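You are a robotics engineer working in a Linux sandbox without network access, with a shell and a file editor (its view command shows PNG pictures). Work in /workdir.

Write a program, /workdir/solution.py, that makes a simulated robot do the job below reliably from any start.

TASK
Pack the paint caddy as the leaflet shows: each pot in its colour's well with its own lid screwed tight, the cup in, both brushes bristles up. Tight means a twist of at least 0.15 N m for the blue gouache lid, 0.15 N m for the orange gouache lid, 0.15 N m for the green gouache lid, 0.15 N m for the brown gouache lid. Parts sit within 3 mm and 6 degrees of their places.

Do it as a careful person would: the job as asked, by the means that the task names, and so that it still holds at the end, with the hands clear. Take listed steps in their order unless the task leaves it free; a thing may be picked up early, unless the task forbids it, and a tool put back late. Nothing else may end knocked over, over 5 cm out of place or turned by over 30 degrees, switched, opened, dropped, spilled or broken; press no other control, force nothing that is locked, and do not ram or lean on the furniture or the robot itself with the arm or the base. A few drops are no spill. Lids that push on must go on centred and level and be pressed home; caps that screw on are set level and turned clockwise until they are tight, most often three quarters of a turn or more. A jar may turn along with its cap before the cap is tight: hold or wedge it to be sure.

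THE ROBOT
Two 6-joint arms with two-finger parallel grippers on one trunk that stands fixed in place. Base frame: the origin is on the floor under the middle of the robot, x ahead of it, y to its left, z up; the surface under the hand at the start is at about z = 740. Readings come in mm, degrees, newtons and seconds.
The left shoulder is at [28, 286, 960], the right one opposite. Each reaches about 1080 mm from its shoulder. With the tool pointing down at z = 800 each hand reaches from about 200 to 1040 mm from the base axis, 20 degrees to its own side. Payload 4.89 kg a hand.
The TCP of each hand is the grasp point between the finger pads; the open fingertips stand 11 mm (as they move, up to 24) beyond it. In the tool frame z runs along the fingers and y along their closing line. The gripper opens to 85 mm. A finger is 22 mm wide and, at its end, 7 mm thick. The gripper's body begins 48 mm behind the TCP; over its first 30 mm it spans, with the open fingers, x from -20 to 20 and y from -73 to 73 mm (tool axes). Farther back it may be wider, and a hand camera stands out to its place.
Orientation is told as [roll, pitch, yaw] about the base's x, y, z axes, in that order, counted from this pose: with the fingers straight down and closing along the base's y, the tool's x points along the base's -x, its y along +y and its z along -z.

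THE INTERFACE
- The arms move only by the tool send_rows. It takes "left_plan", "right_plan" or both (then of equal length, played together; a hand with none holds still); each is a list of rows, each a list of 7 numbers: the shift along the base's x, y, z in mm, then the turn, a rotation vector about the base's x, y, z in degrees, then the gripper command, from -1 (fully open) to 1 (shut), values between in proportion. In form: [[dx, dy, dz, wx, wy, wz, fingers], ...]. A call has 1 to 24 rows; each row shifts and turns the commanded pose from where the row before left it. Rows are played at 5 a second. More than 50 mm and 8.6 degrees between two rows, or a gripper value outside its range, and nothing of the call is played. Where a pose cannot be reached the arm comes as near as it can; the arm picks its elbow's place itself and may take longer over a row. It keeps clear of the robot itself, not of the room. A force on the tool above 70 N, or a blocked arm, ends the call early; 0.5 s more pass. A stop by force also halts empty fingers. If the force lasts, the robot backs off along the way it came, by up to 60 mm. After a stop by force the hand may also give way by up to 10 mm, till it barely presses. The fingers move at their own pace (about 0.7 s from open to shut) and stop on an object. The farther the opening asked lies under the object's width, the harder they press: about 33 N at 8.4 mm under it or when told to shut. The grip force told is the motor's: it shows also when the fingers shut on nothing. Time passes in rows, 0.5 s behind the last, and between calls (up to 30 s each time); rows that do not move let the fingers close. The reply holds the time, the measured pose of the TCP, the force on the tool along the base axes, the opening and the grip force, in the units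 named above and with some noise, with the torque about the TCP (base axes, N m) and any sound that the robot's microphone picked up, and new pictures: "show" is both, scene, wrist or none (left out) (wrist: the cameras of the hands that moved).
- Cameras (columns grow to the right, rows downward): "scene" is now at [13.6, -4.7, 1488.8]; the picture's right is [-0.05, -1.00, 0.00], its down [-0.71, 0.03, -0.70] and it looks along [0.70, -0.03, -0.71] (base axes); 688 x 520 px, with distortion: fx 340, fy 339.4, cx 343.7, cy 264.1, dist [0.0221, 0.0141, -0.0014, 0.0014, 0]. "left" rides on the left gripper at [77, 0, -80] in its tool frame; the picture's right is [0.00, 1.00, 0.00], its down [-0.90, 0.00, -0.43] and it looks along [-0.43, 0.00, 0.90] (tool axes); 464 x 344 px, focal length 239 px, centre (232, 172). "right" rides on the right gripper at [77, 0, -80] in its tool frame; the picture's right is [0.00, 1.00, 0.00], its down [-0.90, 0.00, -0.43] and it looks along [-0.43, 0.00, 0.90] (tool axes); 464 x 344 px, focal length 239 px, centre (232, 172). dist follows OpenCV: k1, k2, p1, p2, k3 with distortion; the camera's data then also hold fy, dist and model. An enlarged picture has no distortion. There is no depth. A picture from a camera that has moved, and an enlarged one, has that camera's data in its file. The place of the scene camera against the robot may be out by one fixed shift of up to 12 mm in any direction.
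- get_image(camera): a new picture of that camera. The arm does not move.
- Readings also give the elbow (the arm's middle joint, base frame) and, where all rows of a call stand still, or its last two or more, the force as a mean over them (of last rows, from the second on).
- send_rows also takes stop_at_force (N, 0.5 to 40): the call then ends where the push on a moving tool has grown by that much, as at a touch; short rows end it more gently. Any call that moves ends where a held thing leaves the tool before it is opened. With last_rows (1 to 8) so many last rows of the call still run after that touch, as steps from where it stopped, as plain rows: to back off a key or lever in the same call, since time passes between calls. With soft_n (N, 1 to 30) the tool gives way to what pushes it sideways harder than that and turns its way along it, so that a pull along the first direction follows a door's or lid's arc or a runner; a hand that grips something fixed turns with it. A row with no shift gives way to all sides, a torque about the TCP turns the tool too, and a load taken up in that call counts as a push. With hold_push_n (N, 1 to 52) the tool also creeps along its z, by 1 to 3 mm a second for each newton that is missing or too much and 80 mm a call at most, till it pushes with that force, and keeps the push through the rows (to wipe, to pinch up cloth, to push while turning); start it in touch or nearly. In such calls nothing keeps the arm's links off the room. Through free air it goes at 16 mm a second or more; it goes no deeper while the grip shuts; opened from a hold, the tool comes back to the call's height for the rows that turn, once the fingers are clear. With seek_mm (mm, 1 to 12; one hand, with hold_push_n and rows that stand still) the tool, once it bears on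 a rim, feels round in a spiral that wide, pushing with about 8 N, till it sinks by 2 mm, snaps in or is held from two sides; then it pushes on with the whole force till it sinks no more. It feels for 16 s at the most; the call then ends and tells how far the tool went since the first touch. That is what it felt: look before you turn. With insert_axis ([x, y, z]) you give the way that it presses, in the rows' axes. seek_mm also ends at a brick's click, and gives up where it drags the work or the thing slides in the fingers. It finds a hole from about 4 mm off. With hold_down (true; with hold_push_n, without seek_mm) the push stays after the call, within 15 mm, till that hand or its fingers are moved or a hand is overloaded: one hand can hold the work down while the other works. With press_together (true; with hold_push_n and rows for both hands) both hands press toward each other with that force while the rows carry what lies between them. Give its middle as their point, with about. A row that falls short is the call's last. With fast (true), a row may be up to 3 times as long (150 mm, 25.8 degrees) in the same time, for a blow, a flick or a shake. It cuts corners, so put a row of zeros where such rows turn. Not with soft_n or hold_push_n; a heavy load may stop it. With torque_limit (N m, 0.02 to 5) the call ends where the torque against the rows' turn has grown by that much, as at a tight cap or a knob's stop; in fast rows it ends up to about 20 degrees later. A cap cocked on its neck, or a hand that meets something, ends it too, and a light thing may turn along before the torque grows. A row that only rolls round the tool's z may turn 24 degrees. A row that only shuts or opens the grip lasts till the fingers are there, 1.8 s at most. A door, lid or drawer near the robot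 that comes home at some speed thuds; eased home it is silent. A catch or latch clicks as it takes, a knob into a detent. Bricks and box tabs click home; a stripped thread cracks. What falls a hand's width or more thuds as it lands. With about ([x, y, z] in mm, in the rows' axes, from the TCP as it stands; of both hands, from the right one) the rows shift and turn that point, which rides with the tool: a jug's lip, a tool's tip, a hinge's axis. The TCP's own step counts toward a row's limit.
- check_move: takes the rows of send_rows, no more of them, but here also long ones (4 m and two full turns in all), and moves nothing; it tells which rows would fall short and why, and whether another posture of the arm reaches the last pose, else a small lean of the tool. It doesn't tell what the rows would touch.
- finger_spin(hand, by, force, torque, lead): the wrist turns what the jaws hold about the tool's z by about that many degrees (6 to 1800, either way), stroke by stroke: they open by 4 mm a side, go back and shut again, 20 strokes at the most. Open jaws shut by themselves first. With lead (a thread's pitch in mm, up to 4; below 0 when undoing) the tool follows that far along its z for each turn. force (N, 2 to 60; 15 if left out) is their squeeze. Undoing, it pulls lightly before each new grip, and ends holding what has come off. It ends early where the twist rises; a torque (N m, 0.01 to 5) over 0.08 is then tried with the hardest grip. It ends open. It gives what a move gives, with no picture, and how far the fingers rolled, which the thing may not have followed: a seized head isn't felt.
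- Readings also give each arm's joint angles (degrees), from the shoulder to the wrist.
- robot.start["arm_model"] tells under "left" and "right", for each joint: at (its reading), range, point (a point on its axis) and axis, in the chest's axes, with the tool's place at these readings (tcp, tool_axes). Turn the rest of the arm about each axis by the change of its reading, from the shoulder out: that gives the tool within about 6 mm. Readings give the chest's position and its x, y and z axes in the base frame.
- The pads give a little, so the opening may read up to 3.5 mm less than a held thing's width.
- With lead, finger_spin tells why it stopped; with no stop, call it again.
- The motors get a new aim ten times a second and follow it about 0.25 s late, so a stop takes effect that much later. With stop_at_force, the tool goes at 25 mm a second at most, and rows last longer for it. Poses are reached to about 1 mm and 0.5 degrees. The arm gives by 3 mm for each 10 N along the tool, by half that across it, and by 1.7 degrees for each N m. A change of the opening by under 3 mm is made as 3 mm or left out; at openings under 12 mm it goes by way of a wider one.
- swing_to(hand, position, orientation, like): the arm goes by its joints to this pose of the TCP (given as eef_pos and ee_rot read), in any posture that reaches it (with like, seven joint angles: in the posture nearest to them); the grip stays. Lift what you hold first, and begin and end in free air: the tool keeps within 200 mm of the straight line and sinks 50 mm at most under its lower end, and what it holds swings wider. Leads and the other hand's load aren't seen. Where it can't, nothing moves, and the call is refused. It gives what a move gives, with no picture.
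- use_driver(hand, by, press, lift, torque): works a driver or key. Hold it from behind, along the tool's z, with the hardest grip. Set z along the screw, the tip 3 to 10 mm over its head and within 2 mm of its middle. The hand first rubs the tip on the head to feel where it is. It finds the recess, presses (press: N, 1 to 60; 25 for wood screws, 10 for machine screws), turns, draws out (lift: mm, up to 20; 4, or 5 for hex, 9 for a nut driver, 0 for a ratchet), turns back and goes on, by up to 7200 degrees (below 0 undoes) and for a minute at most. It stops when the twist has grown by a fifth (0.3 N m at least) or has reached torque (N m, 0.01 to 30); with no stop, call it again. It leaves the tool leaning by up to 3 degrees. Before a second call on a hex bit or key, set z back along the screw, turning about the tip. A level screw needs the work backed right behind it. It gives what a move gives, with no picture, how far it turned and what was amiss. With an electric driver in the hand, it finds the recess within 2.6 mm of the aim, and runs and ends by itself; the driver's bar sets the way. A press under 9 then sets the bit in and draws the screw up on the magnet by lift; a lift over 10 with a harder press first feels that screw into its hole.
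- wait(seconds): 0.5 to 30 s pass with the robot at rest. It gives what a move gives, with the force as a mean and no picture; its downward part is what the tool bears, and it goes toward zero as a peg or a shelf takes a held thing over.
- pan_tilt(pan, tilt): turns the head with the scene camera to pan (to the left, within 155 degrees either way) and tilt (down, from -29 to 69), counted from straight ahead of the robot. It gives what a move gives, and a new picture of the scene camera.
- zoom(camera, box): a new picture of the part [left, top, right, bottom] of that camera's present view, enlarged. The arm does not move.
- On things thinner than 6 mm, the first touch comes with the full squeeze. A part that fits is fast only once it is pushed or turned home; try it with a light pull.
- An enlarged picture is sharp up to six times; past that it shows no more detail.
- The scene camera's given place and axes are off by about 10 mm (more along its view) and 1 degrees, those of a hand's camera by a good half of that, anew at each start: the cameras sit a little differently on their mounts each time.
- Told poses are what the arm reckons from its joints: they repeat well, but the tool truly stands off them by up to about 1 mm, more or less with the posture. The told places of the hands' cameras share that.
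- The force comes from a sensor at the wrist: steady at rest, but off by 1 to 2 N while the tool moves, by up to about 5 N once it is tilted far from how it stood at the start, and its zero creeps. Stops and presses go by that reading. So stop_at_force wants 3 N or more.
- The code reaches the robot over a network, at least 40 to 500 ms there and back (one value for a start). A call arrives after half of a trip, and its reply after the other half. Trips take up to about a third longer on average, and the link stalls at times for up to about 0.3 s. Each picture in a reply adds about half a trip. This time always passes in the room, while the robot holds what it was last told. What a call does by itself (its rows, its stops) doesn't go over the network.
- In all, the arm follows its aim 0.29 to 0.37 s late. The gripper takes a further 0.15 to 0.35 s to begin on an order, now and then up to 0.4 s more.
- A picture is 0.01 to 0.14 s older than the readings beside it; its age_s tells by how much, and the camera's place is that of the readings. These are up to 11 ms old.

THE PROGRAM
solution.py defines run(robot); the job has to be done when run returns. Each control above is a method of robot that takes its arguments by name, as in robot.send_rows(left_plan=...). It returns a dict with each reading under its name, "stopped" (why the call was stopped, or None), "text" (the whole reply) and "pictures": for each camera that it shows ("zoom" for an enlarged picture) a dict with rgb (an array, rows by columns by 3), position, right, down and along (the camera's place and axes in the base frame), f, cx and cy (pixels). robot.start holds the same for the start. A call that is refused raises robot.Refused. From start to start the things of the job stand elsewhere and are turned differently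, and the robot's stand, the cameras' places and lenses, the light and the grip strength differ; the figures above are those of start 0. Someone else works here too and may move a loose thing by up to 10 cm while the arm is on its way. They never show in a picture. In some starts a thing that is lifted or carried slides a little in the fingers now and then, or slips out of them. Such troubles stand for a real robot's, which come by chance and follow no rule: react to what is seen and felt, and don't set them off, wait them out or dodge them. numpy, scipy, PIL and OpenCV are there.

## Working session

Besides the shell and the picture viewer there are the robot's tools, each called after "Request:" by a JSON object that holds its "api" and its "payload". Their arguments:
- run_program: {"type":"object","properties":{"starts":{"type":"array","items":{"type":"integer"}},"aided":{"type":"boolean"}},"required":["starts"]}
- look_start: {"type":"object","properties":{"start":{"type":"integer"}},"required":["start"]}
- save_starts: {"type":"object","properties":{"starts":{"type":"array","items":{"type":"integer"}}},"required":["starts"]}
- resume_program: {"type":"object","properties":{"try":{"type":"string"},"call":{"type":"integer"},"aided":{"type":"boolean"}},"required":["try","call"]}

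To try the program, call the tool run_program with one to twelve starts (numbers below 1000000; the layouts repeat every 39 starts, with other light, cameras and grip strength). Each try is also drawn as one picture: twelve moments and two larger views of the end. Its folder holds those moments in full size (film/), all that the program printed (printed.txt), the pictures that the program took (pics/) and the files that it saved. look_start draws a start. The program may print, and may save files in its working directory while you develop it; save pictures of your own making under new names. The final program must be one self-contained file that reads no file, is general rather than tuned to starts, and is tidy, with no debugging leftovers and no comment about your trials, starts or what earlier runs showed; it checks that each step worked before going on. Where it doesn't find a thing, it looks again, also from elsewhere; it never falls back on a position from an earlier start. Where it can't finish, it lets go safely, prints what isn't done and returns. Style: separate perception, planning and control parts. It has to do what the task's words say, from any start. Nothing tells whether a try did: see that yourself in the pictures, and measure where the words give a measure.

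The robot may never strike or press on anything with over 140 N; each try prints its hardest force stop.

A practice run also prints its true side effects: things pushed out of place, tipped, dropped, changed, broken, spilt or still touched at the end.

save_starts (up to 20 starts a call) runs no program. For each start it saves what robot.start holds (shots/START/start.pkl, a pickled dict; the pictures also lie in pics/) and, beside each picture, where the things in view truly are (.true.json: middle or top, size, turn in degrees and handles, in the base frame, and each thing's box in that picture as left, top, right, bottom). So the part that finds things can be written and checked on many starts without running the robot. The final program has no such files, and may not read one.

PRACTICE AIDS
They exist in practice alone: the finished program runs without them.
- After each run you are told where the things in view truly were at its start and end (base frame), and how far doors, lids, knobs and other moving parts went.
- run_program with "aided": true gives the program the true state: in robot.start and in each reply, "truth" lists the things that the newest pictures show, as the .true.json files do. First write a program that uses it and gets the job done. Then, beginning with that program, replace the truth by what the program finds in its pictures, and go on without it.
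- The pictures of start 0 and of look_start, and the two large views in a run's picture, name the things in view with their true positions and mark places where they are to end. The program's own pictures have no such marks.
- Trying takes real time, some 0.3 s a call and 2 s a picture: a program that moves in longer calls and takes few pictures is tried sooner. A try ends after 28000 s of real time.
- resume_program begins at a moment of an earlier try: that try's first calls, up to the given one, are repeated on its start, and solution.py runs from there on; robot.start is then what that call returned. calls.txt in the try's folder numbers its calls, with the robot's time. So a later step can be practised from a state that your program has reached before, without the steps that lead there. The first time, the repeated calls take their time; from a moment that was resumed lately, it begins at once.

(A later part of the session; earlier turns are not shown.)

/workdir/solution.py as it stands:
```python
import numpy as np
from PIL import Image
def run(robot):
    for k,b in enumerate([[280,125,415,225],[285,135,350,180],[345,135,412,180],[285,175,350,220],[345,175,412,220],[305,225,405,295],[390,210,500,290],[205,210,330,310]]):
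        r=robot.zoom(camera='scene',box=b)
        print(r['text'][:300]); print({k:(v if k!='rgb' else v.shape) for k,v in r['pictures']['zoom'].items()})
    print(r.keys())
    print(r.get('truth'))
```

View /tmp/m0.png

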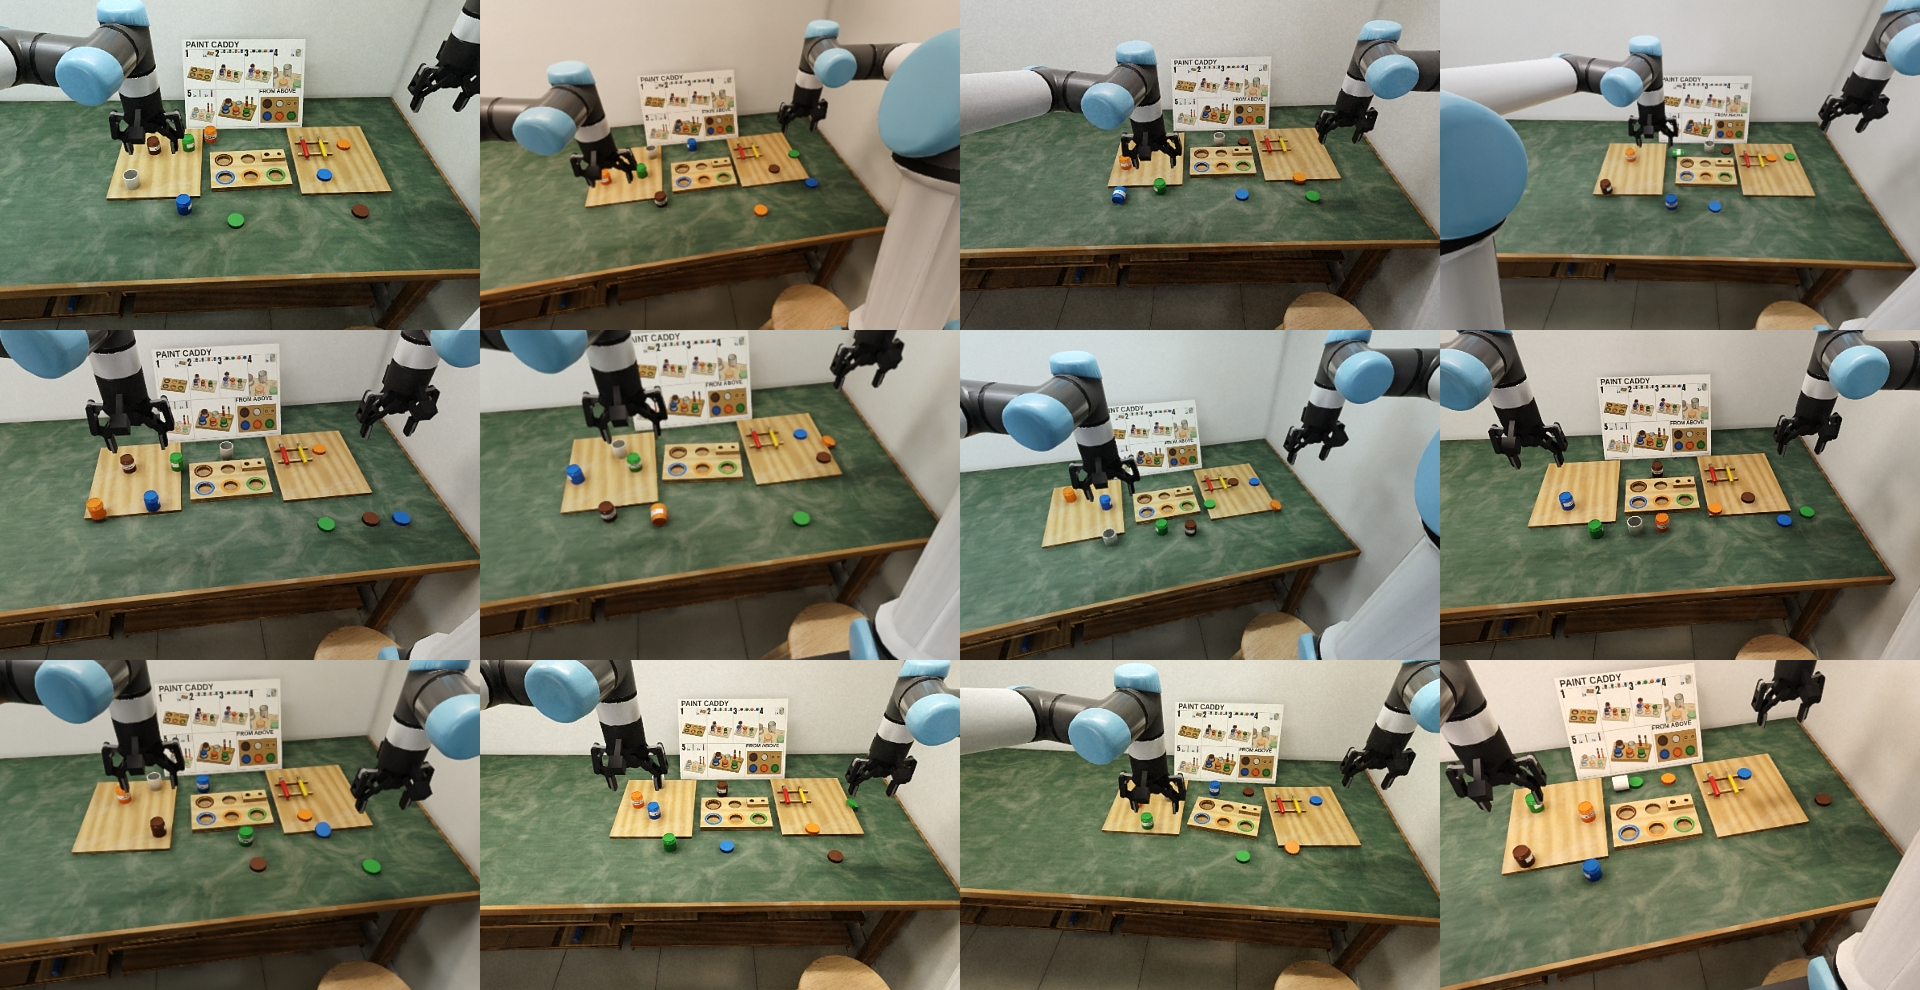

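```bash
cd /workdir; mkdir -p dev; cat > dev/truth.py <<'E'
import json,pickle
def truth(s):
    T={}
    for c in ['scene','left','right']:
        for t in json.load(open(f'/workdir/shots/{s}/pics/000_{c}.true.json'))['things']: T[t['name']]=t
    return T
def short(n): return n.replace(' gouache','').replace(' stencil brush','').replace(' ware board','B').replace('wooden paint ','').replace('white brush ','')
E
python3 -c "
import sys; sys.path.insert(0,'dev')
from truth import *
import numpy as np
for s in range(20,40):
    T=truth(s)
    print(s,'; '.join(f\"{short(n)} {','.join(str(int(x)) for x in t['centre'])}\"+(f\" y{int(t['yaw'])}\" if t['tilt'] or 'caddy' in n else '')+(f\" t{t['tilt']}\" if t['tilt'] and 'sten' not in n else '') for n,t in T.items() if 'board' not in n and 'thin' not in n))
P={'pot':[],'lid':[],'cup':[],'caddy':[]}
for s in range(39):
    T=truth(s)
    L=[(n,t) for n,t in T.items() if n.endswith(('pot','lid','cup'))]
    for n,t in T.items():
        if n.split()[-1] in P: P[n.split()[-1]].append(t['centre'])
    m=sorted((round(float(np.hypot(*(np.array(a['centre'])-b['centre'])[:2]))),short(n),short(k)) for n,a in L for k,b in L if n<k)
    print(s,[x for x in m if x[0]<70], len(T))
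for k,v in P.items(): v=np.array(v); print(k,v.min(0),v.max(0), np.hypot(v[:,0],v[:,1]).max())
"
```

```text
20 caddy 831,-27,758 y-90; blue pot 657,221,761 y87 t90; orange pot 824,298,777; green pot 912,319,777; brown pot 685,343,765; cup 702,22,763; thick 913,-215,770 y-90; blue lid 1007,-295,758; orange lid 566,-358,746; green lid 759,-313,758; brown lid 958,-161,754 y76 t20
21 caddy 724,-69,758 y-89; blue pot 835,157,777; orange pot 841,264,777; green pot 632,255,777; brown pot 590,183,765; cup 770,296,775; thick 813,-265,770 y-90; blue lid 862,-117,746; orange lid 543,-358,746; green lid 756,-507,754 y116 t21; brown lid 649,-248,758
22 caddy 775,-75,758 y-90; blue pot 821,135,777; orange pot 921,235,777; green pot 913,131,777; brown pot 917,-102,765; cup 652,22,763; thick 858,-255,770 y-89; blue lid 603,-124,746; orange lid 854,-564,746; green lid 665,-280,758; brown lid 755,-265,758
23 caddy 835,-80,758 y-92; blue pot 674,-30,765; orange pot 1002,-9,765; green pot 976,114,777; brown pot 924,277,777; cup 712,303,775; thick 913,-265,770 y-90; blue lid 673,-94,746; orange lid 804,-395,758; green lid 876,-459,758; brown lid 628,-244,746
24 caddy 836,-36,758 y-91; blue pot 894,153,777; orange pot 993,39,765; green pot 744,338,777; brown pot 1000,-119,765; cup 951,312,775; thick 913,-215,770 y-90; blue lid 674,-67,746; orange lid 716,-407,758; green lid 608,-159,746; brown lid 689,-213,746
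25 caddy 780,-67,758 y-90; blue pot 883,235,777; orange pot 702,146,777; green pot 633,85,765; brown pot 767,313,777; cup 941,-160,763; thick 863,-265,770 y-90; blue lid 872,-440,758; orange lid 573,-306,746; green lid 743,-287,758; brown lid 583,-452,746
26 caddy 825,-25,758 y-90; blue pot 682,181,765; orange pot 776,334,777; green pot 928,196,777; brown pot 911,134,777; cup 851,320,775; thick 896,-220,770 y-94; blue lid 940,-357,758; orange lid 790,-241,758; green lid 979,-22,746; brown lid 868,-418,758
27 caddy 815,-18,758 y-90; blue pot 678,111,765; orange pot 806,359,777; green pot 809,278,777; brown pot 1019,232,777; cup 908,225,775; thick 909,-222,770 y-95; blue lid 806,-338,758; orange lid 824,-418,758; green lid 965,-45,746; brown lid 897,-426,758
28 caddy 875,-75,758 y-90; blue pot 732,146,765; orange pot 1002,146,777; green pot 818,320,777; brown pot 998,-27,765; cup 884,136,775; thick 963,-265,770 y-90; blue lid 758,-325,756 y104 t25; orange lid 823,-506,754 y94 t22; green lid 976,-412,758; brown lid 647,-413,746
29 caddy 831,-16,758 y-88; blue pot 1000,76,761 y0 t90; orange pot 750,326,777; green pot 685,106,765; brown pot 667,-6,765; cup 827,258,775; thick 913,-215,770 y-90; blue lid 711,-274,757 y-14 t30; orange lid 654,-390,746; green lid 668,-133,746; brown lid 882,-454,755 y59 t24
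30 caddy 787,-104,758 y-96; blue pot 698,165,777; orange pot 612,133,765; green pot 636,-18,765; brown pot 623,-192,765; cup 845,77,775; thick 863,-315,770 y-90; blue lid 539,-266,746; orange lid 697,-289,758; green lid 925,-146,746; brown lid 605,-352,746
31 caddy 772,-71,758 y-89; blue pot 716,243,777; orange pot 622,62,765; green pot 939,-25,765; brown pot 631,-94,765; cup 862,109,775; thick 863,-265,770 y-90; blue lid 554,-385,746; orange lid 808,-561,746; green lid 739,-333,758; brown lid 902,-122,746
32 caddy 675,-75,758 y-90; blue pot 524,149,765; orange pot 528,257,765; green pot 847,33,761 y0 t90; brown pot 803,146,777; cup 757,279,775; thick 763,-265,770 y-90; blue lid 820,-163,746; orange lid 654,-501,756 y-120 t27; green lid 808,-31,746; brown lid 448,-382,746
33 caddy 685,-85,758 y-94; blue pot 509,184,761 y88 t90; orange pot 714,280,777; green pot 818,230,777; brown pot 638,241,777; cup 836,38,763; thick 757,-283,770 y-91; blue lid 568,-510,755 y-77 t23; orange lid 765,-469,758; green lid 836,-156,746; brown lid 619,-299,758
34 caddy 839,-36,758 y-90; blue pot 707,-28,765; orange pot 682,233,765; green pot 782,156,777; brown pot 976,132,777; cup 951,285,775; thick 913,-215,770 y-90; blue lid 629,-152,746; orange lid 779,-256,758; green lid 983,-109,746; brown lid 664,-242,746
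35 caddy 690,-71,758 y-95; blue pot 542,-109,765; orange pot 490,306,761 y92 t90; green pot 751,266,777; brown pot 659,116,777; cup 644,311,775; thick 763,-265,770 y-90; blue lid 473,-210,746; orange lid 733,-432,758; green lid 552,-311,754 y89 t20; brown lid 622,-287,758
36 caddy 840,-32,758 y-88; blue pot 718,321,777; orange pot 848,161,777; green pot 687,112,765; brown pot 910,302,777; cup 690,251,769 y-4 t23; thick 913,-215,770 y-90; blue lid 795,-508,746; orange lid 709,-356,756 y121 t27; green lid 796,-282,758; brown lid 926,-338,758
37 caddy 821,-17,758 y-92; blue pot 784,316,777; orange pot 681,120,765; green pot 844,209,777; brown pot 957,-92,765; cup 992,266,775; thick 885,-214,770 y-86; blue lid 642,-96,746; orange lid 672,-215,754 y-51 t20; green lid 844,-458,755 y-48 t22; brown lid 688,-296,757 y139 t31
38 caddy 775,-75,758 y-90; blue pot 912,-45,765; orange pot 951,81,777; green pot 713,297,777; brown pot 645,34,765; cup 851,210,775; thick 863,-265,770 y-90; blue lid 542,-161,746; orange lid 662,-420,757 y-37 t32; green lid 895,-158,746; brown lid 874,-460,758
39 caddy 773,-76,758 y-88; blue pot 622,118,765; orange pot 935,47,765; green pot 877,119,777; brown pot 866,230,777; cup 714,274,775; thick 863,-265,770 y-90; blue lid 732,-306,758; orange lid 874,-404,758; green lid 575,-25,746; brown lid 596,-380,746
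0 [] 14
1 [] 14
2 [] 14
3 [] 14
4 [] 14
5 [] 14
6 [] 12
7 [] 14
8 [] 14
9 [] 13
10 [] 14
11 [(49, 'green lid', 'cup')] 14
12 [(62, 'green lid', 'orange lid')] 14
13 [] 14
14 [] 14
15 [] 14
16 [] 13
17 [(62, 'brown pot', 'orange pot')] 13
18 [] 14
19 [] 13
20 [] 13
21 [] 14
22 [] 14
23 [(64, 'blue lid', 'blue pot')] 14
24 [] 14
25 [] 14
26 [(64, 'brown pot', 'green pot')] 14
27 [] 14
28 [] 12
29 [] 14
30 [] 14
31 [] 13
32 [] 14
33 [] 14
34 [] 14
35 [] 14
36 [] 13
37 [] 14
38 [] 14
pot [ 490. -192.  761.] [1019.  365.  777.] 1045.0765522199797
lid [ 448. -625.  746.] [1007.  -22.  758.] 1059.3960543630508
cup [ 644. -160.  762.] [1037.  342.  775.] 1058.4483926956477
caddy [ 663. -130.  758.] [875. -16. 758.] 878.2084035125148
```

View /workdir/runs/003_start0/film.png

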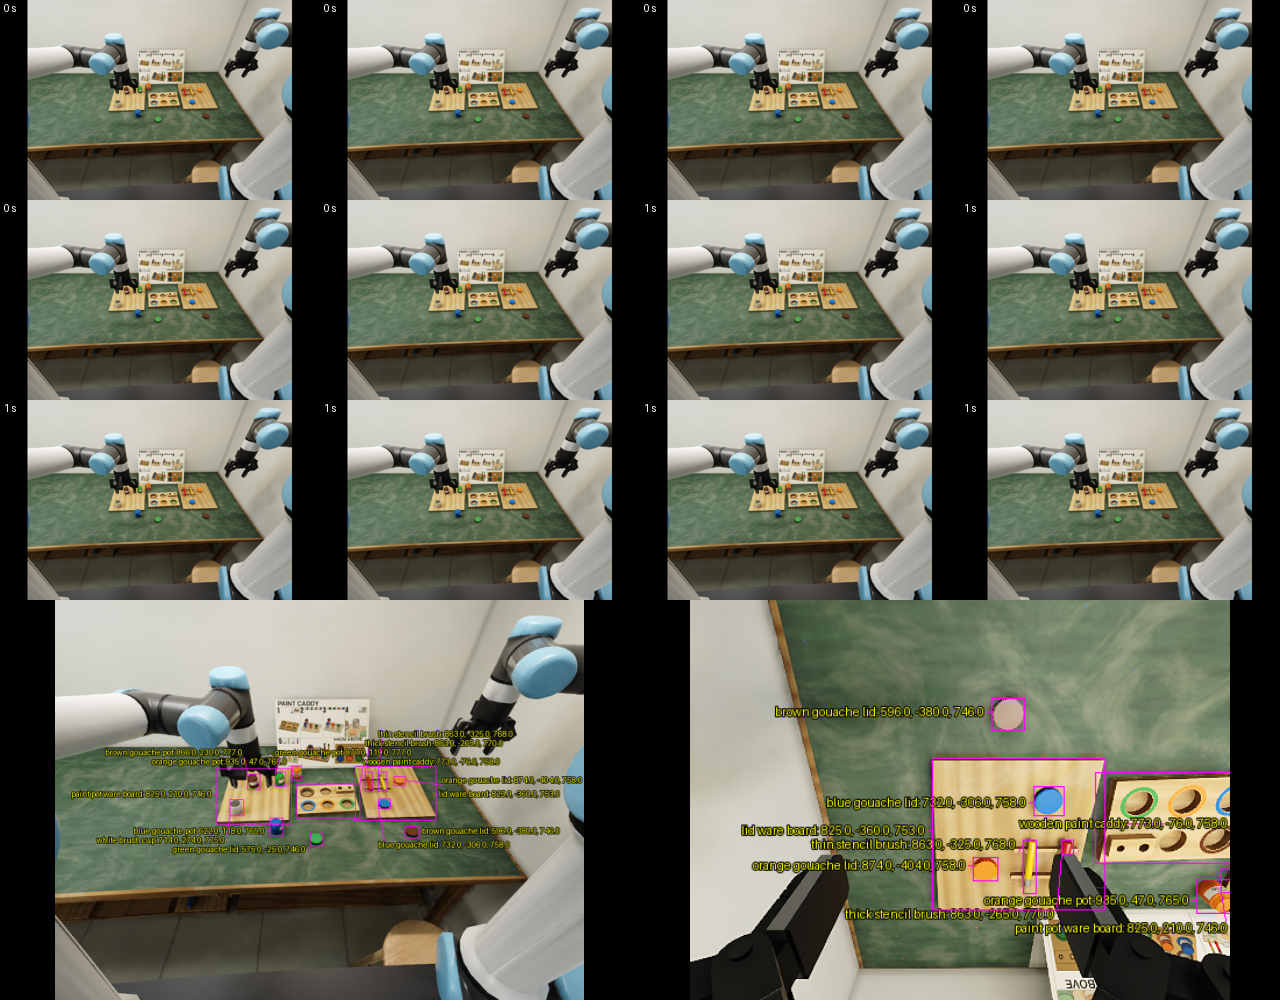

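```bash
cd /workdir; python3 -c "
import pickle,numpy as np
np.set_printoptions(precision=2,suppress=True,linewidth=200)
for s in range(0,40,8):
    d=pickle.load(open(f'shots/{s}/start.pkl','rb'))
    for side in ['left','right']:
        m=d['arm_model'][side]; P=np.array(m['point']); A=np.array(m['axis']); q=m['at']
        n=A[1]; er=np.array([n[1],-n[0],0]); B=P[0]
        loc=lambda p: np.array([(p-B)@er,(p-B)@n,p[2]])
        L=[loc(p) for p in P]+[loc(np.array(m['tcp']))]
        z=np.array(m['tool_axes'])[2]
        print(s,side,B,'up',np.hypot(*(L[3]-L[1])[[0,2]]).round(1),'fore',np.hypot(*(L[4]-L[3])[[0,2]]).round(1),'lat',np.array([l[1] for l in L]),'w',((P[6]-P[5])@A[5]).round(1),'tool',((np.array(m['tcp'])-P[5])@z).round(1), L[1])
    p=d['pictures']; print([ (k,p[k]['f'],p[k]['cx'],p[k]['cy'],p[k].get('dist')) for k in p])
"
```

```text
0 left [ 60. 420.   0.] up 425.0 fore 392.1 lat [   0.   -137.96 -137.96   -7.01   -7.   -133.97 -133.87 -133.7 ] w 100.1 tool 242.0 [  -0.01 -137.96    0.  ]
0 right [  60. -420.    0.] up 425.0 fore 392.0 lat [  0.   138.01 138.01   6.98   6.94 134.01 134.06 134.09] w -100.1 tool 242.0 [ -0.01 138.01   0.  ]
[('scene', 340.0, 343.7, 264.1, array([ 0.02,  0.01, -0.  ,  0.  ,  0.  ])), ('right', 239.3, 232.0, 172.0, None), ('left', 239.3, 232.0, 172.0, None)]
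8 left [ 60. 420.   0.] up 425.0 fore 392.0 lat [   0.   -138.   -138.     -7.02   -7.01 -133.98 -133.95 -133.92] w 100.0 tool 242.1 [  -0.02 -138.      0.  ]
8 right [  60. -420.    0.] up 425.0 fore 391.9 lat [  0.   137.98 137.98   7.03   7.03 133.95 134.01 133.91] w -100.0 tool 242.0 [  0.04 137.98   0.  ]
[('scene', 345.9, 343.7, 264.1, array([ 0.02,  0.01, -0.  ,  0.  ,  0.  ])), ('right', 239.3, 232.0, 172.0, None), ('left', 239.3, 232.0, 172.0, None)]
16 left [ 60. 420.   0.] up 425.0 fore 392.0 lat [   0.   -138.   -138.     -6.98   -7.03 -134.04 -134.05 -134.05] w 100.0 tool 242.0 [   0.02 -138.      0.  ]
16 right [  60. -420.    0.] up 425.0 fore 391.9 lat [  0.   138.   138.     6.95   7.03 133.98 133.97 133.91] w -100.1 tool 242.1 [ -0.04 138.     0.  ]
[('scene', 357.5, 343.7, 264.1, array([ 0.02,  0.01, -0.  ,  0.  ,  0.  ])), ('right', 239.3, 232.0, 172.0, None), ('left', 239.3, 232.0, 172.0, None)]
24 left [ 60. 420.   0.] up 425.0 fore 392.0 lat [   0.   -137.98 -137.98   -6.97   -7.01 -134.   -134.07 -134.04] w 100.0 tool 242.1 [   0.03 -137.98    0.  ]
24 right [  60. -420.    0.] up 425.0 fore 392.0 lat [  0.   138.04 138.04   7.     7.02 134.06 133.96 133.96] w -100.0 tool 242.0 [  0.01 138.04   0.  ]
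[('scene', 288.9, 343.7, 264.1, array([ 0.02,  0.01, -0.  ,  0.  ,  0.  ])), ('right', 239.3, 232.0, 172.0, None), ('left', 239.3, 232.0, 172.0, None)]
32 left [ 60. 420.   0.] up 425.0 fore 391.9 lat [   0.   -138.01 -138.01   -6.97   -7.   -134.05 -134.02 -134.02] w 100.1 tool 242.0 [  -0.01 -138.01    0.  ]
32 right [  60. -420.    0.] up 425.0 fore 392.0 lat [  0.   137.97 137.97   6.97   7.04 134.   134.02 134.06] w -99.9 tool 242.1 [ -0.04 137.97   0.  ]
[('scene', 272.3, 343.7, 264.1, array([ 0.02,  0.01, -0.  ,  0.  ,  0.  ])), ('right', 239.3, 232.0, 172.0, None), ('left', 239.3, 232.0, 172.0, None)]
```

```bash
cd /workdir; cat > dev/a_geom.py <<'E'
import numpy as np
import cv2
from scipy import ndimage
from scipy.optimize import least_squares
from scipy.spatial.transform import Rotation

# ======================================================================================
# Geometry helpers (mm and degrees; poses are 4 x 4 matrices in the base frame)
# ======================================================================================

UP = np.array([0.0, 0.0, 1.0])
TOOL_DOWN = np.diag([-1.0, 1.0, -1.0])


def unit(v):
    v = np.asarray(v, float)
    return v / np.maximum(np.linalg.norm(v, axis=-1, keepdims=True), 1e-12)


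def turn(rotvec_deg):
    return Rotation.from_rotvec(np.asarray(rotvec_deg, float), degrees=True).as_matrix()


def turn_vector(matrix):
    return Rotation.from_matrix(matrix).as_rotvec(degrees=True)


def pose(rotation, position):
    out = np.eye(4)
    out[:3, :3], out[:3, 3] = rotation, position
    return out


def shifted(frame, offset):
    return pose(frame[:3, :3], frame[:3, 3] + offset)


def turned_about(frame, point, rotvec_deg):
    rotation = turn(rotvec_deg)
    return pose(rotation @ frame[:3, :3], point + rotation @ (frame[:3, 3] - point))


def apply(frame, points):
    return np.asarray(points, float) @ frame[:3, :3].T + frame[:3, 3]


def angle_between(a, b):
    return float(np.degrees(np.arccos(np.clip(unit(a) @ unit(b), -1.0, 1.0))))


def aligning(a, b):
    """The smallest rotation that takes direction a to direction b."""
    normal = np.cross(unit(a), unit(b))
    if np.linalg.norm(normal) < 1e-9:
        normal = across(a)[0]
    return turn(unit(normal) * angle_between(a, b))


def across(axis):
    """Two unit vectors square to the axis and to each other; the first is level."""
    axis = unit(axis)
    first = np.cross(UP, axis)
    first = unit(first) if np.linalg.norm(first) > 1e-6 else np.array([1.0, 0.0, 0.0])
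    return first, np.cross(axis, first)


def heading(degrees):
    return np.array([np.cos(np.radians(degrees)), np.sin(np.radians(degrees)), 0.0])


def tool_rotation(yaw, lean=0.0):
    """Tool turned by yaw about the vertical; lean > 0 points the fingers away from the camera's side."""
    return turn([0, 0, yaw]) @ turn([0, -lean, 0]) @ TOOL_DOWN


def wrap(degrees):
    return (degrees + 180.0) % 360.0 - 180.0


def flat_distance(a, b):
    return float(np.hypot(a[0] - b[0], a[1] - b[1]))


class Kinematics:
    """Closed-form kinematics of one arm in its elbow-up posture."""

    def __init__(self, start, side):
        model = start["arm_model"][side]
        points, axes, tcp = np.array(model["point"]), np.array(model["axis"]), np.array(model["tcp"])
        normal = axes[1]
        in_plane = lambda v: float(np.linalg.norm(v - (v @ normal) * normal))
        self.sign = 1.0 if side == "left" else -1.0
        self.base = points[0] + np.array(start["chest position"])
        self.upper, self.fore = in_plane(points[3] - points[1]), in_plane(points[4] - points[3])
        self.lateral = float((points[5] - points[0]) @ normal)
        self.link = abs(float((points[6] - points[5]) @ axes[5]))
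        self.tool = float((tcp - points[5]) @ np.array(model["tool_axes"])[2])
        self.limits = np.delete(np.array(model["range"]), 2, axis=0)

    def _plane(self, q0):
        out = heading(-self.sign * q0)
        return out, np.array([-out[1], out[0], 0.0])

    def chain(self, q):
        """Shoulder, elbow, first wrist joint, wrist centre and the tool's pose."""
        out, normal = self._plane(q[0])
        ray = lambda a: out * np.sin(np.radians(a)) + UP * np.cos(np.radians(a))
        elbow = self.base + self.upper * ray(q[1])
        wrist = elbow + self.fore * ray(q[1] + q[2])
        link = ray(q[1] + q[2] - q[3] + 90.0)
        centre = wrist + self.lateral * normal + self.link * link
        rotation = np.column_stack([-link, normal, np.cross(-link, normal)])
        rotation = turn(link * self.sign * (q[4] - 90.0)) @ rotation @ turn([0, 0, -self.sign * q[5]])
        return self.base, elbow, wrist, centre, pose(rotation, centre + self.tool * rotation[:, 2])

    def forward(self, q):
        return self.chain(q)[-1]

    def inverse(self, frame, margin=4.0, least_bend=14.0):
        """Joint angles for a tool pose, or None where it is out of comfortable reach."""
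        x, _, z = frame[:3, :3].T
        centre = frame[:3, 3] - self.tool * z - self.base
        radius = np.hypot(centre[0], centre[1])
        if radius < 2.0 * abs(self.lateral):
            return None
        azimuth = np.degrees(np.arctan2(centre[1], centre[0]) - np.arcsin(self.lateral / radius))
        out, normal = self._plane(-self.sign * azimuth)
        z_out, z_side = z @ out, z @ normal
        if abs(z_side) > 0.95:
            return None
        slope = np.arctan2(-z[2], z_out)
        link = out * np.sin(slope) + UP * np.cos(slope)
        wrist = centre - self.link * link
        reach, height = wrist @ out, wrist[2]
        cosine = (reach ** 2 + height ** 2 - self.upper ** 2 - self.fore ** 2) / (2 * self.upper * self.fore)
        if not -1.0 < cosine < np.cos(np.radians(least_bend)):
            return None
        bend = np.arccos(cosine)
        lift = np.arctan2(reach, height) - np.arctan2(self.fore * np.sin(bend), self.upper + self.fore * cosine)
        side_axis = np.array([link[1] * z[2] - link[2] * z[1], link[2] * z[0] - link[0] * z[2],
                              link[0] * z[1] - link[1] * z[0]])
        roll = np.degrees(np.arctan2(x @ side_axis, -x @ link))
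        q = np.array([-self.sign * azimuth, np.degrees(lift), np.degrees(bend),
                      np.degrees(lift + bend - slope) + 90.0,
                      90.0 + self.sign * np.degrees(np.arcsin(z_side)), -self.sign * roll])
        if np.any(q < self.limits[:, 0] + margin) or np.any(q > self.limits[:, 1] - margin):
            return None
        return q
E
python3 -c "
import sys; sys.path.insert(0,'dev')
from a_geom import *
import pickle
np.set_printoptions(precision=2,suppress=True,linewidth=200)
d=pickle.load(open('shots/0/start.pkl','rb'))
for side in ['left','right']:
    K=Kinematics(d,side); q=np.delete(d[side+'_joint angles'],2)
    print(K.forward(q)[:3,3],d[side+'_eef_pos'],K.inverse(K.forward(q)),q)
    m=d['arm_model'][side]
    err=0
    for t in range(200):
        q=np.array([np.random.uniform(-50,50),np.random.uniform(0,60),np.random.uniform(20,100),np.random.uniform(40,170),np.random.uniform(25,155),np.random.uniform(-160,160)])
        q7=np.insert(q,2,0); T=pose(np.array(m['tool_axes']).T,m['tcp'])
        for j in [6,5,4,3,1,0]:
            T=turned_about(T,np.array(m['point'][j]),np.array(m['axis'][j])*(q7[j]-m['at'][j]))
        T[:3,3]+=d['chest position']
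        F=K.forward(q); qi=K.inverse(F)
        err=np.maximum(err,[np.abs(F-T)[:3,3].max(),np.abs(F-T)[:3,:3].max(),0 if qi is None else np.abs(qi-q).max(), qi is None])
    print(err)
"
```

```text
[ 578.    159.19 1012.46] [577.7, 159.3, 1012.4] [ 13.4  12.4  95.5 107.9  90.1  13.2] [ 13.4  12.4  95.5 107.9  90.1  13.2]
[0.17 0.   0.   1.  ]
[ 608.23 -456.38 1088.08] [608.6, -456.3, 1088.6] [-17.9   6.   91.7  97.7  90.  -17.9] [-17.9   6.   91.7  97.7  90.  -17.9]
[0.15 0.   0.   1.  ]
```

```bash
cd /workdir; cat > dev/x_lib.py <<'E'

import pickle
np.set_printoptions(precision=2,suppress=True,linewidth=200)
class X:
    def __init__(s,robot):
        s.r=robot; s.last=dict(robot.start); s.grip={'left':-1,'right':-1}; s.shots=[]
        s.K={h:Kinematics(robot.start,h) for h in ('left','right')} if 'arm_model' in robot.start else None
        for h in s.grip: s.grip[h]=s.g(s.last[h+'_width']) if s.last[h+'_finger_force']<3 else 1
    def g(s,w): return float(np.clip(1-2*w/85,-1,1))
    def upd(s,r):
        s.last.update({k:v for k,v in r.items()}); return r
    def T(s,h): return pose(Rotation.from_euler('xyz',s.last[h+'_ee_rot'],degrees=True).as_matrix()@TOOL_DOWN,s.last[h+'_eef_pos'])
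    def st(s,h,tag=''):
        L=s.last; print(tag,h,L['clock'],L[h+'_eef_pos'],L[h+'_ee_rot'],'F',L[h+'_ft_force'],'M',L[h+'_wrist_torque'],'w',L[h+'_width'],L[h+'_finger_force'],L['stopped'])
    def rows(s,h,rows,**k):
        for i in range(0,len(rows),24):
            r=s.upd(s.r.send_rows(**{h+'_plan':[[float(x) for x in w] for w in rows[i:i+24]]},**k))
            if r['stopped']: break
        return r
    def go(s,h,T,step=40,deg=8,hold=1,**k):
        A=s.T(h); d=T[:3,3]-A[:3,3]; w=turn_vector(T[:3,:3]@A[:3,:3].T)
        n=int(max(1,np.ceil(np.linalg.norm(d)/step),np.ceil(np.linalg.norm(w)/deg)))
        return s.rows(h,[[*(d/n),*(w/n),s.grip[h]]]*n+[[0]*6+[s.grip[h]]]*hold,**k)
    def to(s,h,p,yaw=0,lean=0,**k): return s.go(h,pose(tool_rotation(yaw,lean),p),**k)
    def by(s,h,d,**k): return s.go(h,shifted(s.T(h),np.array(d,float)),**k)
    def width(s,h,w,n=3):
        s.grip[h]=s.g(w); return s.rows(h,[[0]*6+[s.grip[h]]]*n)
    def keep(s,r,c,tag):
        s.shots.append(dict(tag=tag,pic=r['pictures'][c],truth=r.get('truth'),state={k:v for k,v in s.last.items() if k not in('pictures','truth')}))
        pickle.dump(s.shots,open('shots.pkl','wb')); return r
    def img(s,c,tag=''): return s.keep(s.r.get_image(camera=c),c,tag)
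    def zoom(s,c,box,tag=''): return s.keep(s.r.zoom(camera=c,box=[int(b) for b in box]),'zoom',tag)
    def zoom_at(s,c,p,half,tag=''):
        if c=='scene': P=s.scene if hasattr(s,'scene') else s.r.start['pictures']['scene']; o,R=np.array(P['position']),np.array([P['right'],P['down'],P['along']]); f,cx,cy=P['f'],P['cx'],P['cy']
        else:
            T=s.T(c); o=apply(T,[77,0,-80]); R=np.array([[0,1,0],[-.9026,0,-.4305],[-.4305,0,.9026]])@T[:3,:3].T; f,cx,cy=239.3,232,172
        q=R@(np.array(p)-o); u,v=cx+f*q[0]/q[2],cy+f*q[1]/q[2]; hw=f*half/q[2]
        return s.zoom(c,[u-hw*4/3,v-hw,u+hw*4/3,v+hw],tag)
    def truth(s):
        r=s.r.get_image(camera='scene'); return {t['name']:t for t in r['truth']}
E
cat > dev/e1.py <<'E'
def run(robot):
    x=X(robot)
    r=x.to('left',[720,-76,900]); print(r['text']); print(r.keys()); x.st('left')
    x.img('left','caddy'); x.zoom_at('left',[773,-76,760],100,'caddy z')
    x.to('left',[760,-76,900],lean=-25); x.st('left'); x.img('left','caddy')
    x.zoom_at('left',[773,0,760],85,'caddy z');x.zoom_at('left',[773,-150,760],85,'caddy z')
    x.to('left',[773,-76,900],yaw=-80); x.st('left'); x.img('left','caddy')
    x.to('left',[622,118,860]); x.st('left'); x.img('left','pot'); x.zoom_at('left',[622,118,765],45,'pot z')
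    x.to('left',[520,250,900],lean=0)
    x.to('right',[732,-306,830]); x.img('right','lid'); x.zoom_at('right',[732,-306,760],45,'lid z')
    x.to('right',[863,-295,850]); x.img('right','brush'); x.zoom_at('right',[863,-295,770],80,'brush z')
    x.to('right',[560,-100,1000],lean=45)
    for w in (85,50,14):
        x.width('right',w); x.st('right'); x.zoom_at('scene',[510,-100,1050],110,'gripper')
    x.img('right','fingers')
    x.by('right',[10,0,0],hold=0); x.st('right'); x.upd(robot.wait(seconds=0.5)); x.st('right')
    x.rows('right',[[10,0,0,0,0,0,1]]); x.st('right');x.rows('right',[[10,0,0,0,0,0,1]]); x.st('right')
    x.img('right','fingers')
    print(robot.check_move(right_plan=[[600,0,-200,0,0,0,1]])['text'])
E
cat dev/a_geom.py dev/x_lib.py dev/e1.py > solution.py
```

```text
(no output)
```

Request:
{"api": "run_program", "payload": {"starts": [0], "aided": true}}

```text
start 0: the program ran to its end; ended at 30 s after 33 calls; force stops 0; side effects: none; picture: runs/004_start0/film.png
truly, at the start (base frame, mm): wooden paint caddy middle [773.0, -76.0, 758.0], turned -88.0 degrees; blue gouache pot middle [622.0, 118.0, 765.0], turned 51.0 degrees; orange gouache pot middle [935.0, 47.0, 765.0], turned -99.0 degrees; green gouache pot middle [877.0, 119.0, 777.0], turned 4.0 degrees; brown gouache pot middle [866.0, 230.0, 777.0], turned -20.0 degrees; white brush cup middle [714.0, 274.0, 775.0], turned -91.0 degrees; thick stencil brush middle [863.0, -265.0, 770.0], turned -90.0 degrees; thin stencil brush middle [863.0, -325.0, 768.0], turned -90.0 degrees; blue gouache lid middle [732.0, -306.0, 758.0], turned 126.0 degrees; orange gouache lid middle [874.0, -404.0, 758.0], turned 44.0 degrees; green gouache lid middle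 [575.0, -25.0, 746.0], turned 82.0 degrees; brown gouache lid middle [596.0, -380.0, 746.0], turned -61.0 degrees; paint pot ware board middle [825.0, 210.0, 746.0], turned -90.0 degrees; lid ware board middle [825.0, -360.0, 753.0], turned -90.0 degrees
truly, at the end (base frame, mm): wooden paint caddy middle [773.0, -76.0, 758.0], turned -88.0 degrees; blue gouache pot middle [622.0, 118.0, 765.0], turned 51.0 degrees; orange gouache pot middle [935.0, 47.0, 765.0], turned -99.0 degrees; green gouache pot middle [877.0, 119.0, 777.0], turned 4.0 degrees; brown gouache pot middle [866.0, 230.0, 777.0], turned -20.0 degrees; white brush cup middle [714.0, 274.0, 775.0], turned -91.0 degrees; thick stencil brush middle [863.0, -265.0, 770.0], turned -90.0 degrees; thin stencil brush middle [863.0, -325.0, 768.0], turned -90.0 degrees; blue gouache lid middle [732.0, -306.0, 758.0], turned 126.0 degrees; orange gouache lid middle [874.0, -404.0, 758.0], turned 44.0 degrees; green gouache lid middle [575.0, -25.0, 746.0], turned 82.0 degrees; brown gouache lid middle [596.0, -380.0, 746.0], turned -61.0 degrees; paint pot ware board middle [825.0, 210.0, 746.0], turned -90.0 degrees; lid ware board middle [825.0, -360.0, 753.0], turned -90.0 degrees
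 -0.2, -0.1]
left_wrist_torque: [0.02, 0.05, 0.0]
left_width: 85.3
left_finger_force: 0.1
left_joint angles: [27.6, 51.4, 0.0, 50.7, 102.1, 90.1, 27.4]
left_elbow: [351.1, 260.1, 1225.1]
right_eef_pos: [608.5, -456.4, 1088.7]
right_ee_rot: [0.0, -0.1, 0.0]
right_ft_force: [0.0, 0.0, 0.3]
right_wrist_torque: [0.02, -0.01, 0.0]
right_width: 85.3
right_finger_force: 0.0
right_joint angles: [-17.9, 6.0, 0.0, 91.6, 97.7, 90.0, -17.9]
right_elbow: [104.0, -426.8, 1383.0]
left joints allow a turn about the tool's z of: [200.0, -140.0]
chest position: [-0.1, -0.1, 959.9]
chest axes: [[1.0, -0.0001, 0.0], [0.0001, 1.0, 0.0], [0.0, 0.0, 1.0]]
head pan, tilt: [-2.7, 45.6]
dict_keys(['stopped', 'text', 'clock', 'left_eef_pos', 'left_ee_rot', 'left_ft_force', 'left_wrist_torque', 'left_width', 'left_finger_force', 'left_joint angles', 'left_elbow', 'right_eef_pos', 'right_ee_rot', 'right_ft_force', 'right_wrist_torque', 'right_width', 'right_finger_force', 'right_joint angles', 'right_elbow', "left joints allow a turn about the tool's z of", 'chest position', 'chest axes', 'head pan, tilt', 'truth', 'pictures'])
 left 2.5 [720.6, -76.2, 900.7] [0.1, 0.0, -0.2] F [0.2, -0.2, -0.1] M [0.02, 0.05, 0.0] w 85.3 0.1 None
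 left 4.0 [745.3, -75.1, 899.5] [-0.1, 15.8, 0.0] F [-1.3, 0.5, 0.3] M [-0.06, -0.17, 0.03] w 85.3 0.0 None
 left 7.5 [772.0, -76.5, 899.9] [0.2, 0.3, -79.9] F [-0.2, 0.2, 0.1] M [-0.04, -0.02, 0.0] w 85.3 0.0 None
 left 10.5 [621.8, 117.6, 859.6] [-0.4, -0.2, -0.1] F [0.5, -0.8, -0.1] M [0.1, 0.08, 0.01] w 85.3 0.1 None
 right 21.6 [559.7, -100.3, 1000.1] [0.0, -45.2, 0.1] F [-0.4, 0.1, 0.6] M [0.0, -0.01, 0.02] w 85.3 0.1 None
 right 23.6 [559.7, -100.2, 1000.1] [0.0, -45.2, 0.1] F [-0.2, -0.2, 0.4] M [0.02, -0.02, 0.04] w 50.5 0.0 None
 right 25.6 [559.7, -100.2, 1000.1] [0.0, -45.2, 0.1] F [-0.6, 0.3, 0.4] M [-0.03, -0.04, 0.01] w 14.5 0.1 None
 right 26.8 [570.0, -100.0, 999.8] [0.0, -45.1, 0.1] F [-0.9, 0.5, 0.3] M [-0.08, -0.09, -0.03] w 14.5 0.1 None
 right 27.8 [569.7, -100.1, 1000.0] [0.0, -45.2, 0.1] F [-0.8, 0.2, 0.7] M [-0.06, -0.04, -0.01] w 14.5 0.1 None
 right 29.4 [579.9, -99.8, 1000.0] [0.0, -45.2, 0.1] F [-0.9, 0.3, 0.6] M [-0.08, -0.06, -0.01] w 0.0 25.0 None
 right 30.3 [589.9, -100.1, 1000.3] [0.0, -45.1, 0.1] F [-1.0, 0.6, 0.5] M [-0.08, -0.06, -0.04] w 0.0 25.0 None
right hand would fall short: row 1 (row 1: joint 3 at its end (1 is at the shoulder); short by 126.0 mm and 0.0 degrees; no clear posture reaches the last pose from here)
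```

```bash
cd /workdir; d=$(ls -d runs/* | tail -1); echo $d; cat $d/printed.txt; ls $d
```

```text
runs/004_start0
clock: 2.5
left_eef_pos: [720.6, -76.2, 900.7]
left_ee_rot: [0.1, 0.0, -0.2]
left_ft_force: [0.2, -0.2, -0.1]
left_wrist_torque: [0.02, 0.05, 0.0]
left_width: 85.3
left_finger_force: 0.1
left_joint angles: [27.6, 51.4, 0.0, 50.7, 102.1, 90.1, 27.4]
left_elbow: [351.1, 260.1, 1225.1]
right_eef_pos: [608.5, -456.4, 1088.7]
right_ee_rot: [0.0, -0.1, 0.0]
right_ft_force: [0.0, 0.0, 0.3]
right_wrist_torque: [0.02, -0.01, 0.0]
right_width: 85.3
right_finger_force: 0.0
right_joint angles: [-17.9, 6.0, 0.0, 91.6, 97.7, 90.0, -17.9]
right_elbow: [104.0, -426.8, 1383.0]
left joints allow a turn about the tool's z of: [200.0, -140.0]
chest position: [-0.1, -0.1, 959.9]
chest axes: [[1.0, -0.0001, 0.0], [0.0001, 1.0, 0.0], [0.0, 0.0, 1.0]]
head pan, tilt: [-2.7, 45.6]
dict_keys(['stopped', 'text', 'clock', 'left_eef_pos', 'left_ee_rot', 'left_ft_force', 'left_wrist_torque', 'left_width', 'left_finger_force', 'left_joint angles', 'left_elbow', 'right_eef_pos', 'right_ee_rot', 'right_ft_force', 'right_wrist_torque', 'right_width', 'right_finger_force', 'right_joint angles', 'right_elbow', "left joints allow a turn about the tool's z of", 'chest position', 'chest axes', 'head pan, tilt', 'truth', 'pictures'])
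 left 2.5 [720.6, -76.2, 900.7] [0.1, 0.0, -0.2] F [0.2, -0.2, -0.1] M [0.02, 0.05, 0.0] w 85.3 0.1 None
 left 4.0 [745.3, -75.1, 899.5] [-0.1, 15.8, 0.0] F [-1.3, 0.5, 0.3] M [-0.06, -0.17, 0.03] w 85.3 0.0 None
 left 7.5 [772.0, -76.5, 899.9] [0.2, 0.3, -79.9] F [-0.2, 0.2, 0.1] M [-0.04, -0.02, 0.0] w 85.3 0.0 None
 left 10.5 [621.8, 117.6, 859.6] [-0.4, -0.2, -0.1] F [0.5, -0.8, -0.1] M [0.1, 0.08, 0.01] w 85.3 0.1 None
 right 21.6 [559.7, -100.3, 1000.1] [0.0, -45.2, 0.1] F [-0.4, 0.1, 0.6] M [0.0, -0.01, 0.02] w 85.3 0.1 None
 right 23.6 [559.7, -100.2, 1000.1] [0.0, -45.2, 0.1] F [-0.2, -0.2, 0.4] M [0.02, -0.02, 0.04] w 50.5 0.0 None
 right 25.6 [559.7, -100.2, 1000.1] [0.0, -45.2, 0.1] F [-0.6, 0.3, 0.4] M [-0.03, -0.04, 0.01] w 14.5 0.1 None
 right 26.8 [570.0, -100.0, 999.8] [0.0, -45.1, 0.1] F [-0.9, 0.5, 0.3] M [-0.08, -0.09, -0.03] w 14.5 0.1 None
 right 27.8 [569.7, -100.1, 1000.0] [0.0, -45.2, 0.1] F [-0.8, 0.2, 0.7] M [-0.06, -0.04, -0.01] w 14.5 0.1 None
 right 29.4 [579.9, -99.8, 1000.0] [0.0, -45.2, 0.1] F [-0.9, 0.3, 0.6] M [-0.08, -0.06, -0.01] w 0.0 25.0 None
 right 30.3 [589.9, -100.1, 1000.3] [0.0, -45.1, 0.1] F [-1.0, 0.6, 0.5] M [-0.08, -0.06, -0.04] w 0.0 25.0 None
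right hand would fall short: row 1 (row 1: joint 3 at its end (1 is at the shoulder); short by 126.0 mm and 0.0 degrees; no clear posture reaches the last pose from here)
calls.txt
film
film.png
pics
printed.txt
shots.pkl
solution.py
```

```bash
cd /workdir; cat > dev/mont.py <<'E'
import sys,pickle,glob,numpy as np,cv2
def mont(ims,out,cols=3,w=600):
    h=int(w*0.75); rows=(len(ims)+cols-1)//cols
    W=np.zeros((rows*h,cols*w,3),np.uint8)
    for k,i in enumerate(ims):
        s=min(w/i.shape[1],h/i.shape[0]); j=cv2.resize(i,None,fx=s,fy=s,interpolation=cv2.INTER_AREA if s<1 else cv2.INTER_CUBIC)[:h,:w]
        W[(k//cols)*h:(k//cols)*h+j.shape[0],(k%cols)*w:(k%cols)*w+j.shape[1]]=j
    cv2.imwrite(out,W[...,::-1])
if __name__=='__main__':
    d=sorted(glob.glob('/workdir/runs/*'))[-1] if sys.argv[1]=='last' else sys.argv[1]
    S=pickle.load(open(d+'/shots.pkl','rb'))
    idx=[int(a) for a in sys.argv[4:]] or range(len(S))
    print([(i,S[i]['tag'],S[i]['pic']['rgb'].shape[:2]) for i in idx])
    mont([S[i]['pic']['rgb'] for i in idx],'/tmp/a.png',int(sys.argv[2]),int(sys.argv[3]))
E
python3 dev/mont.py last 4 464
```

```text
[(0, 'caddy', (344, 464)), (1, 'caddy z', (344, 464)), (2, 'caddy', (344, 464)), (3, 'caddy z', (344, 464)), (4, 'caddy z', (344, 464)), (5, 'caddy', (344, 464)), (6, 'pot', (344, 464)), (7, 'pot z', (344, 464)), (8, 'lid', (344, 464)), (9, 'lid z', (344, 464)), (10, 'brush', (344, 464)), (11, 'brush z', (344, 464)), (12, 'gripper', (516, 688)), (13, 'gripper', (516, 688)), (14, 'gripper', (516, 688)), (15, 'fingers', (344, 464)), (16, 'fingers', (344, 464))]
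```

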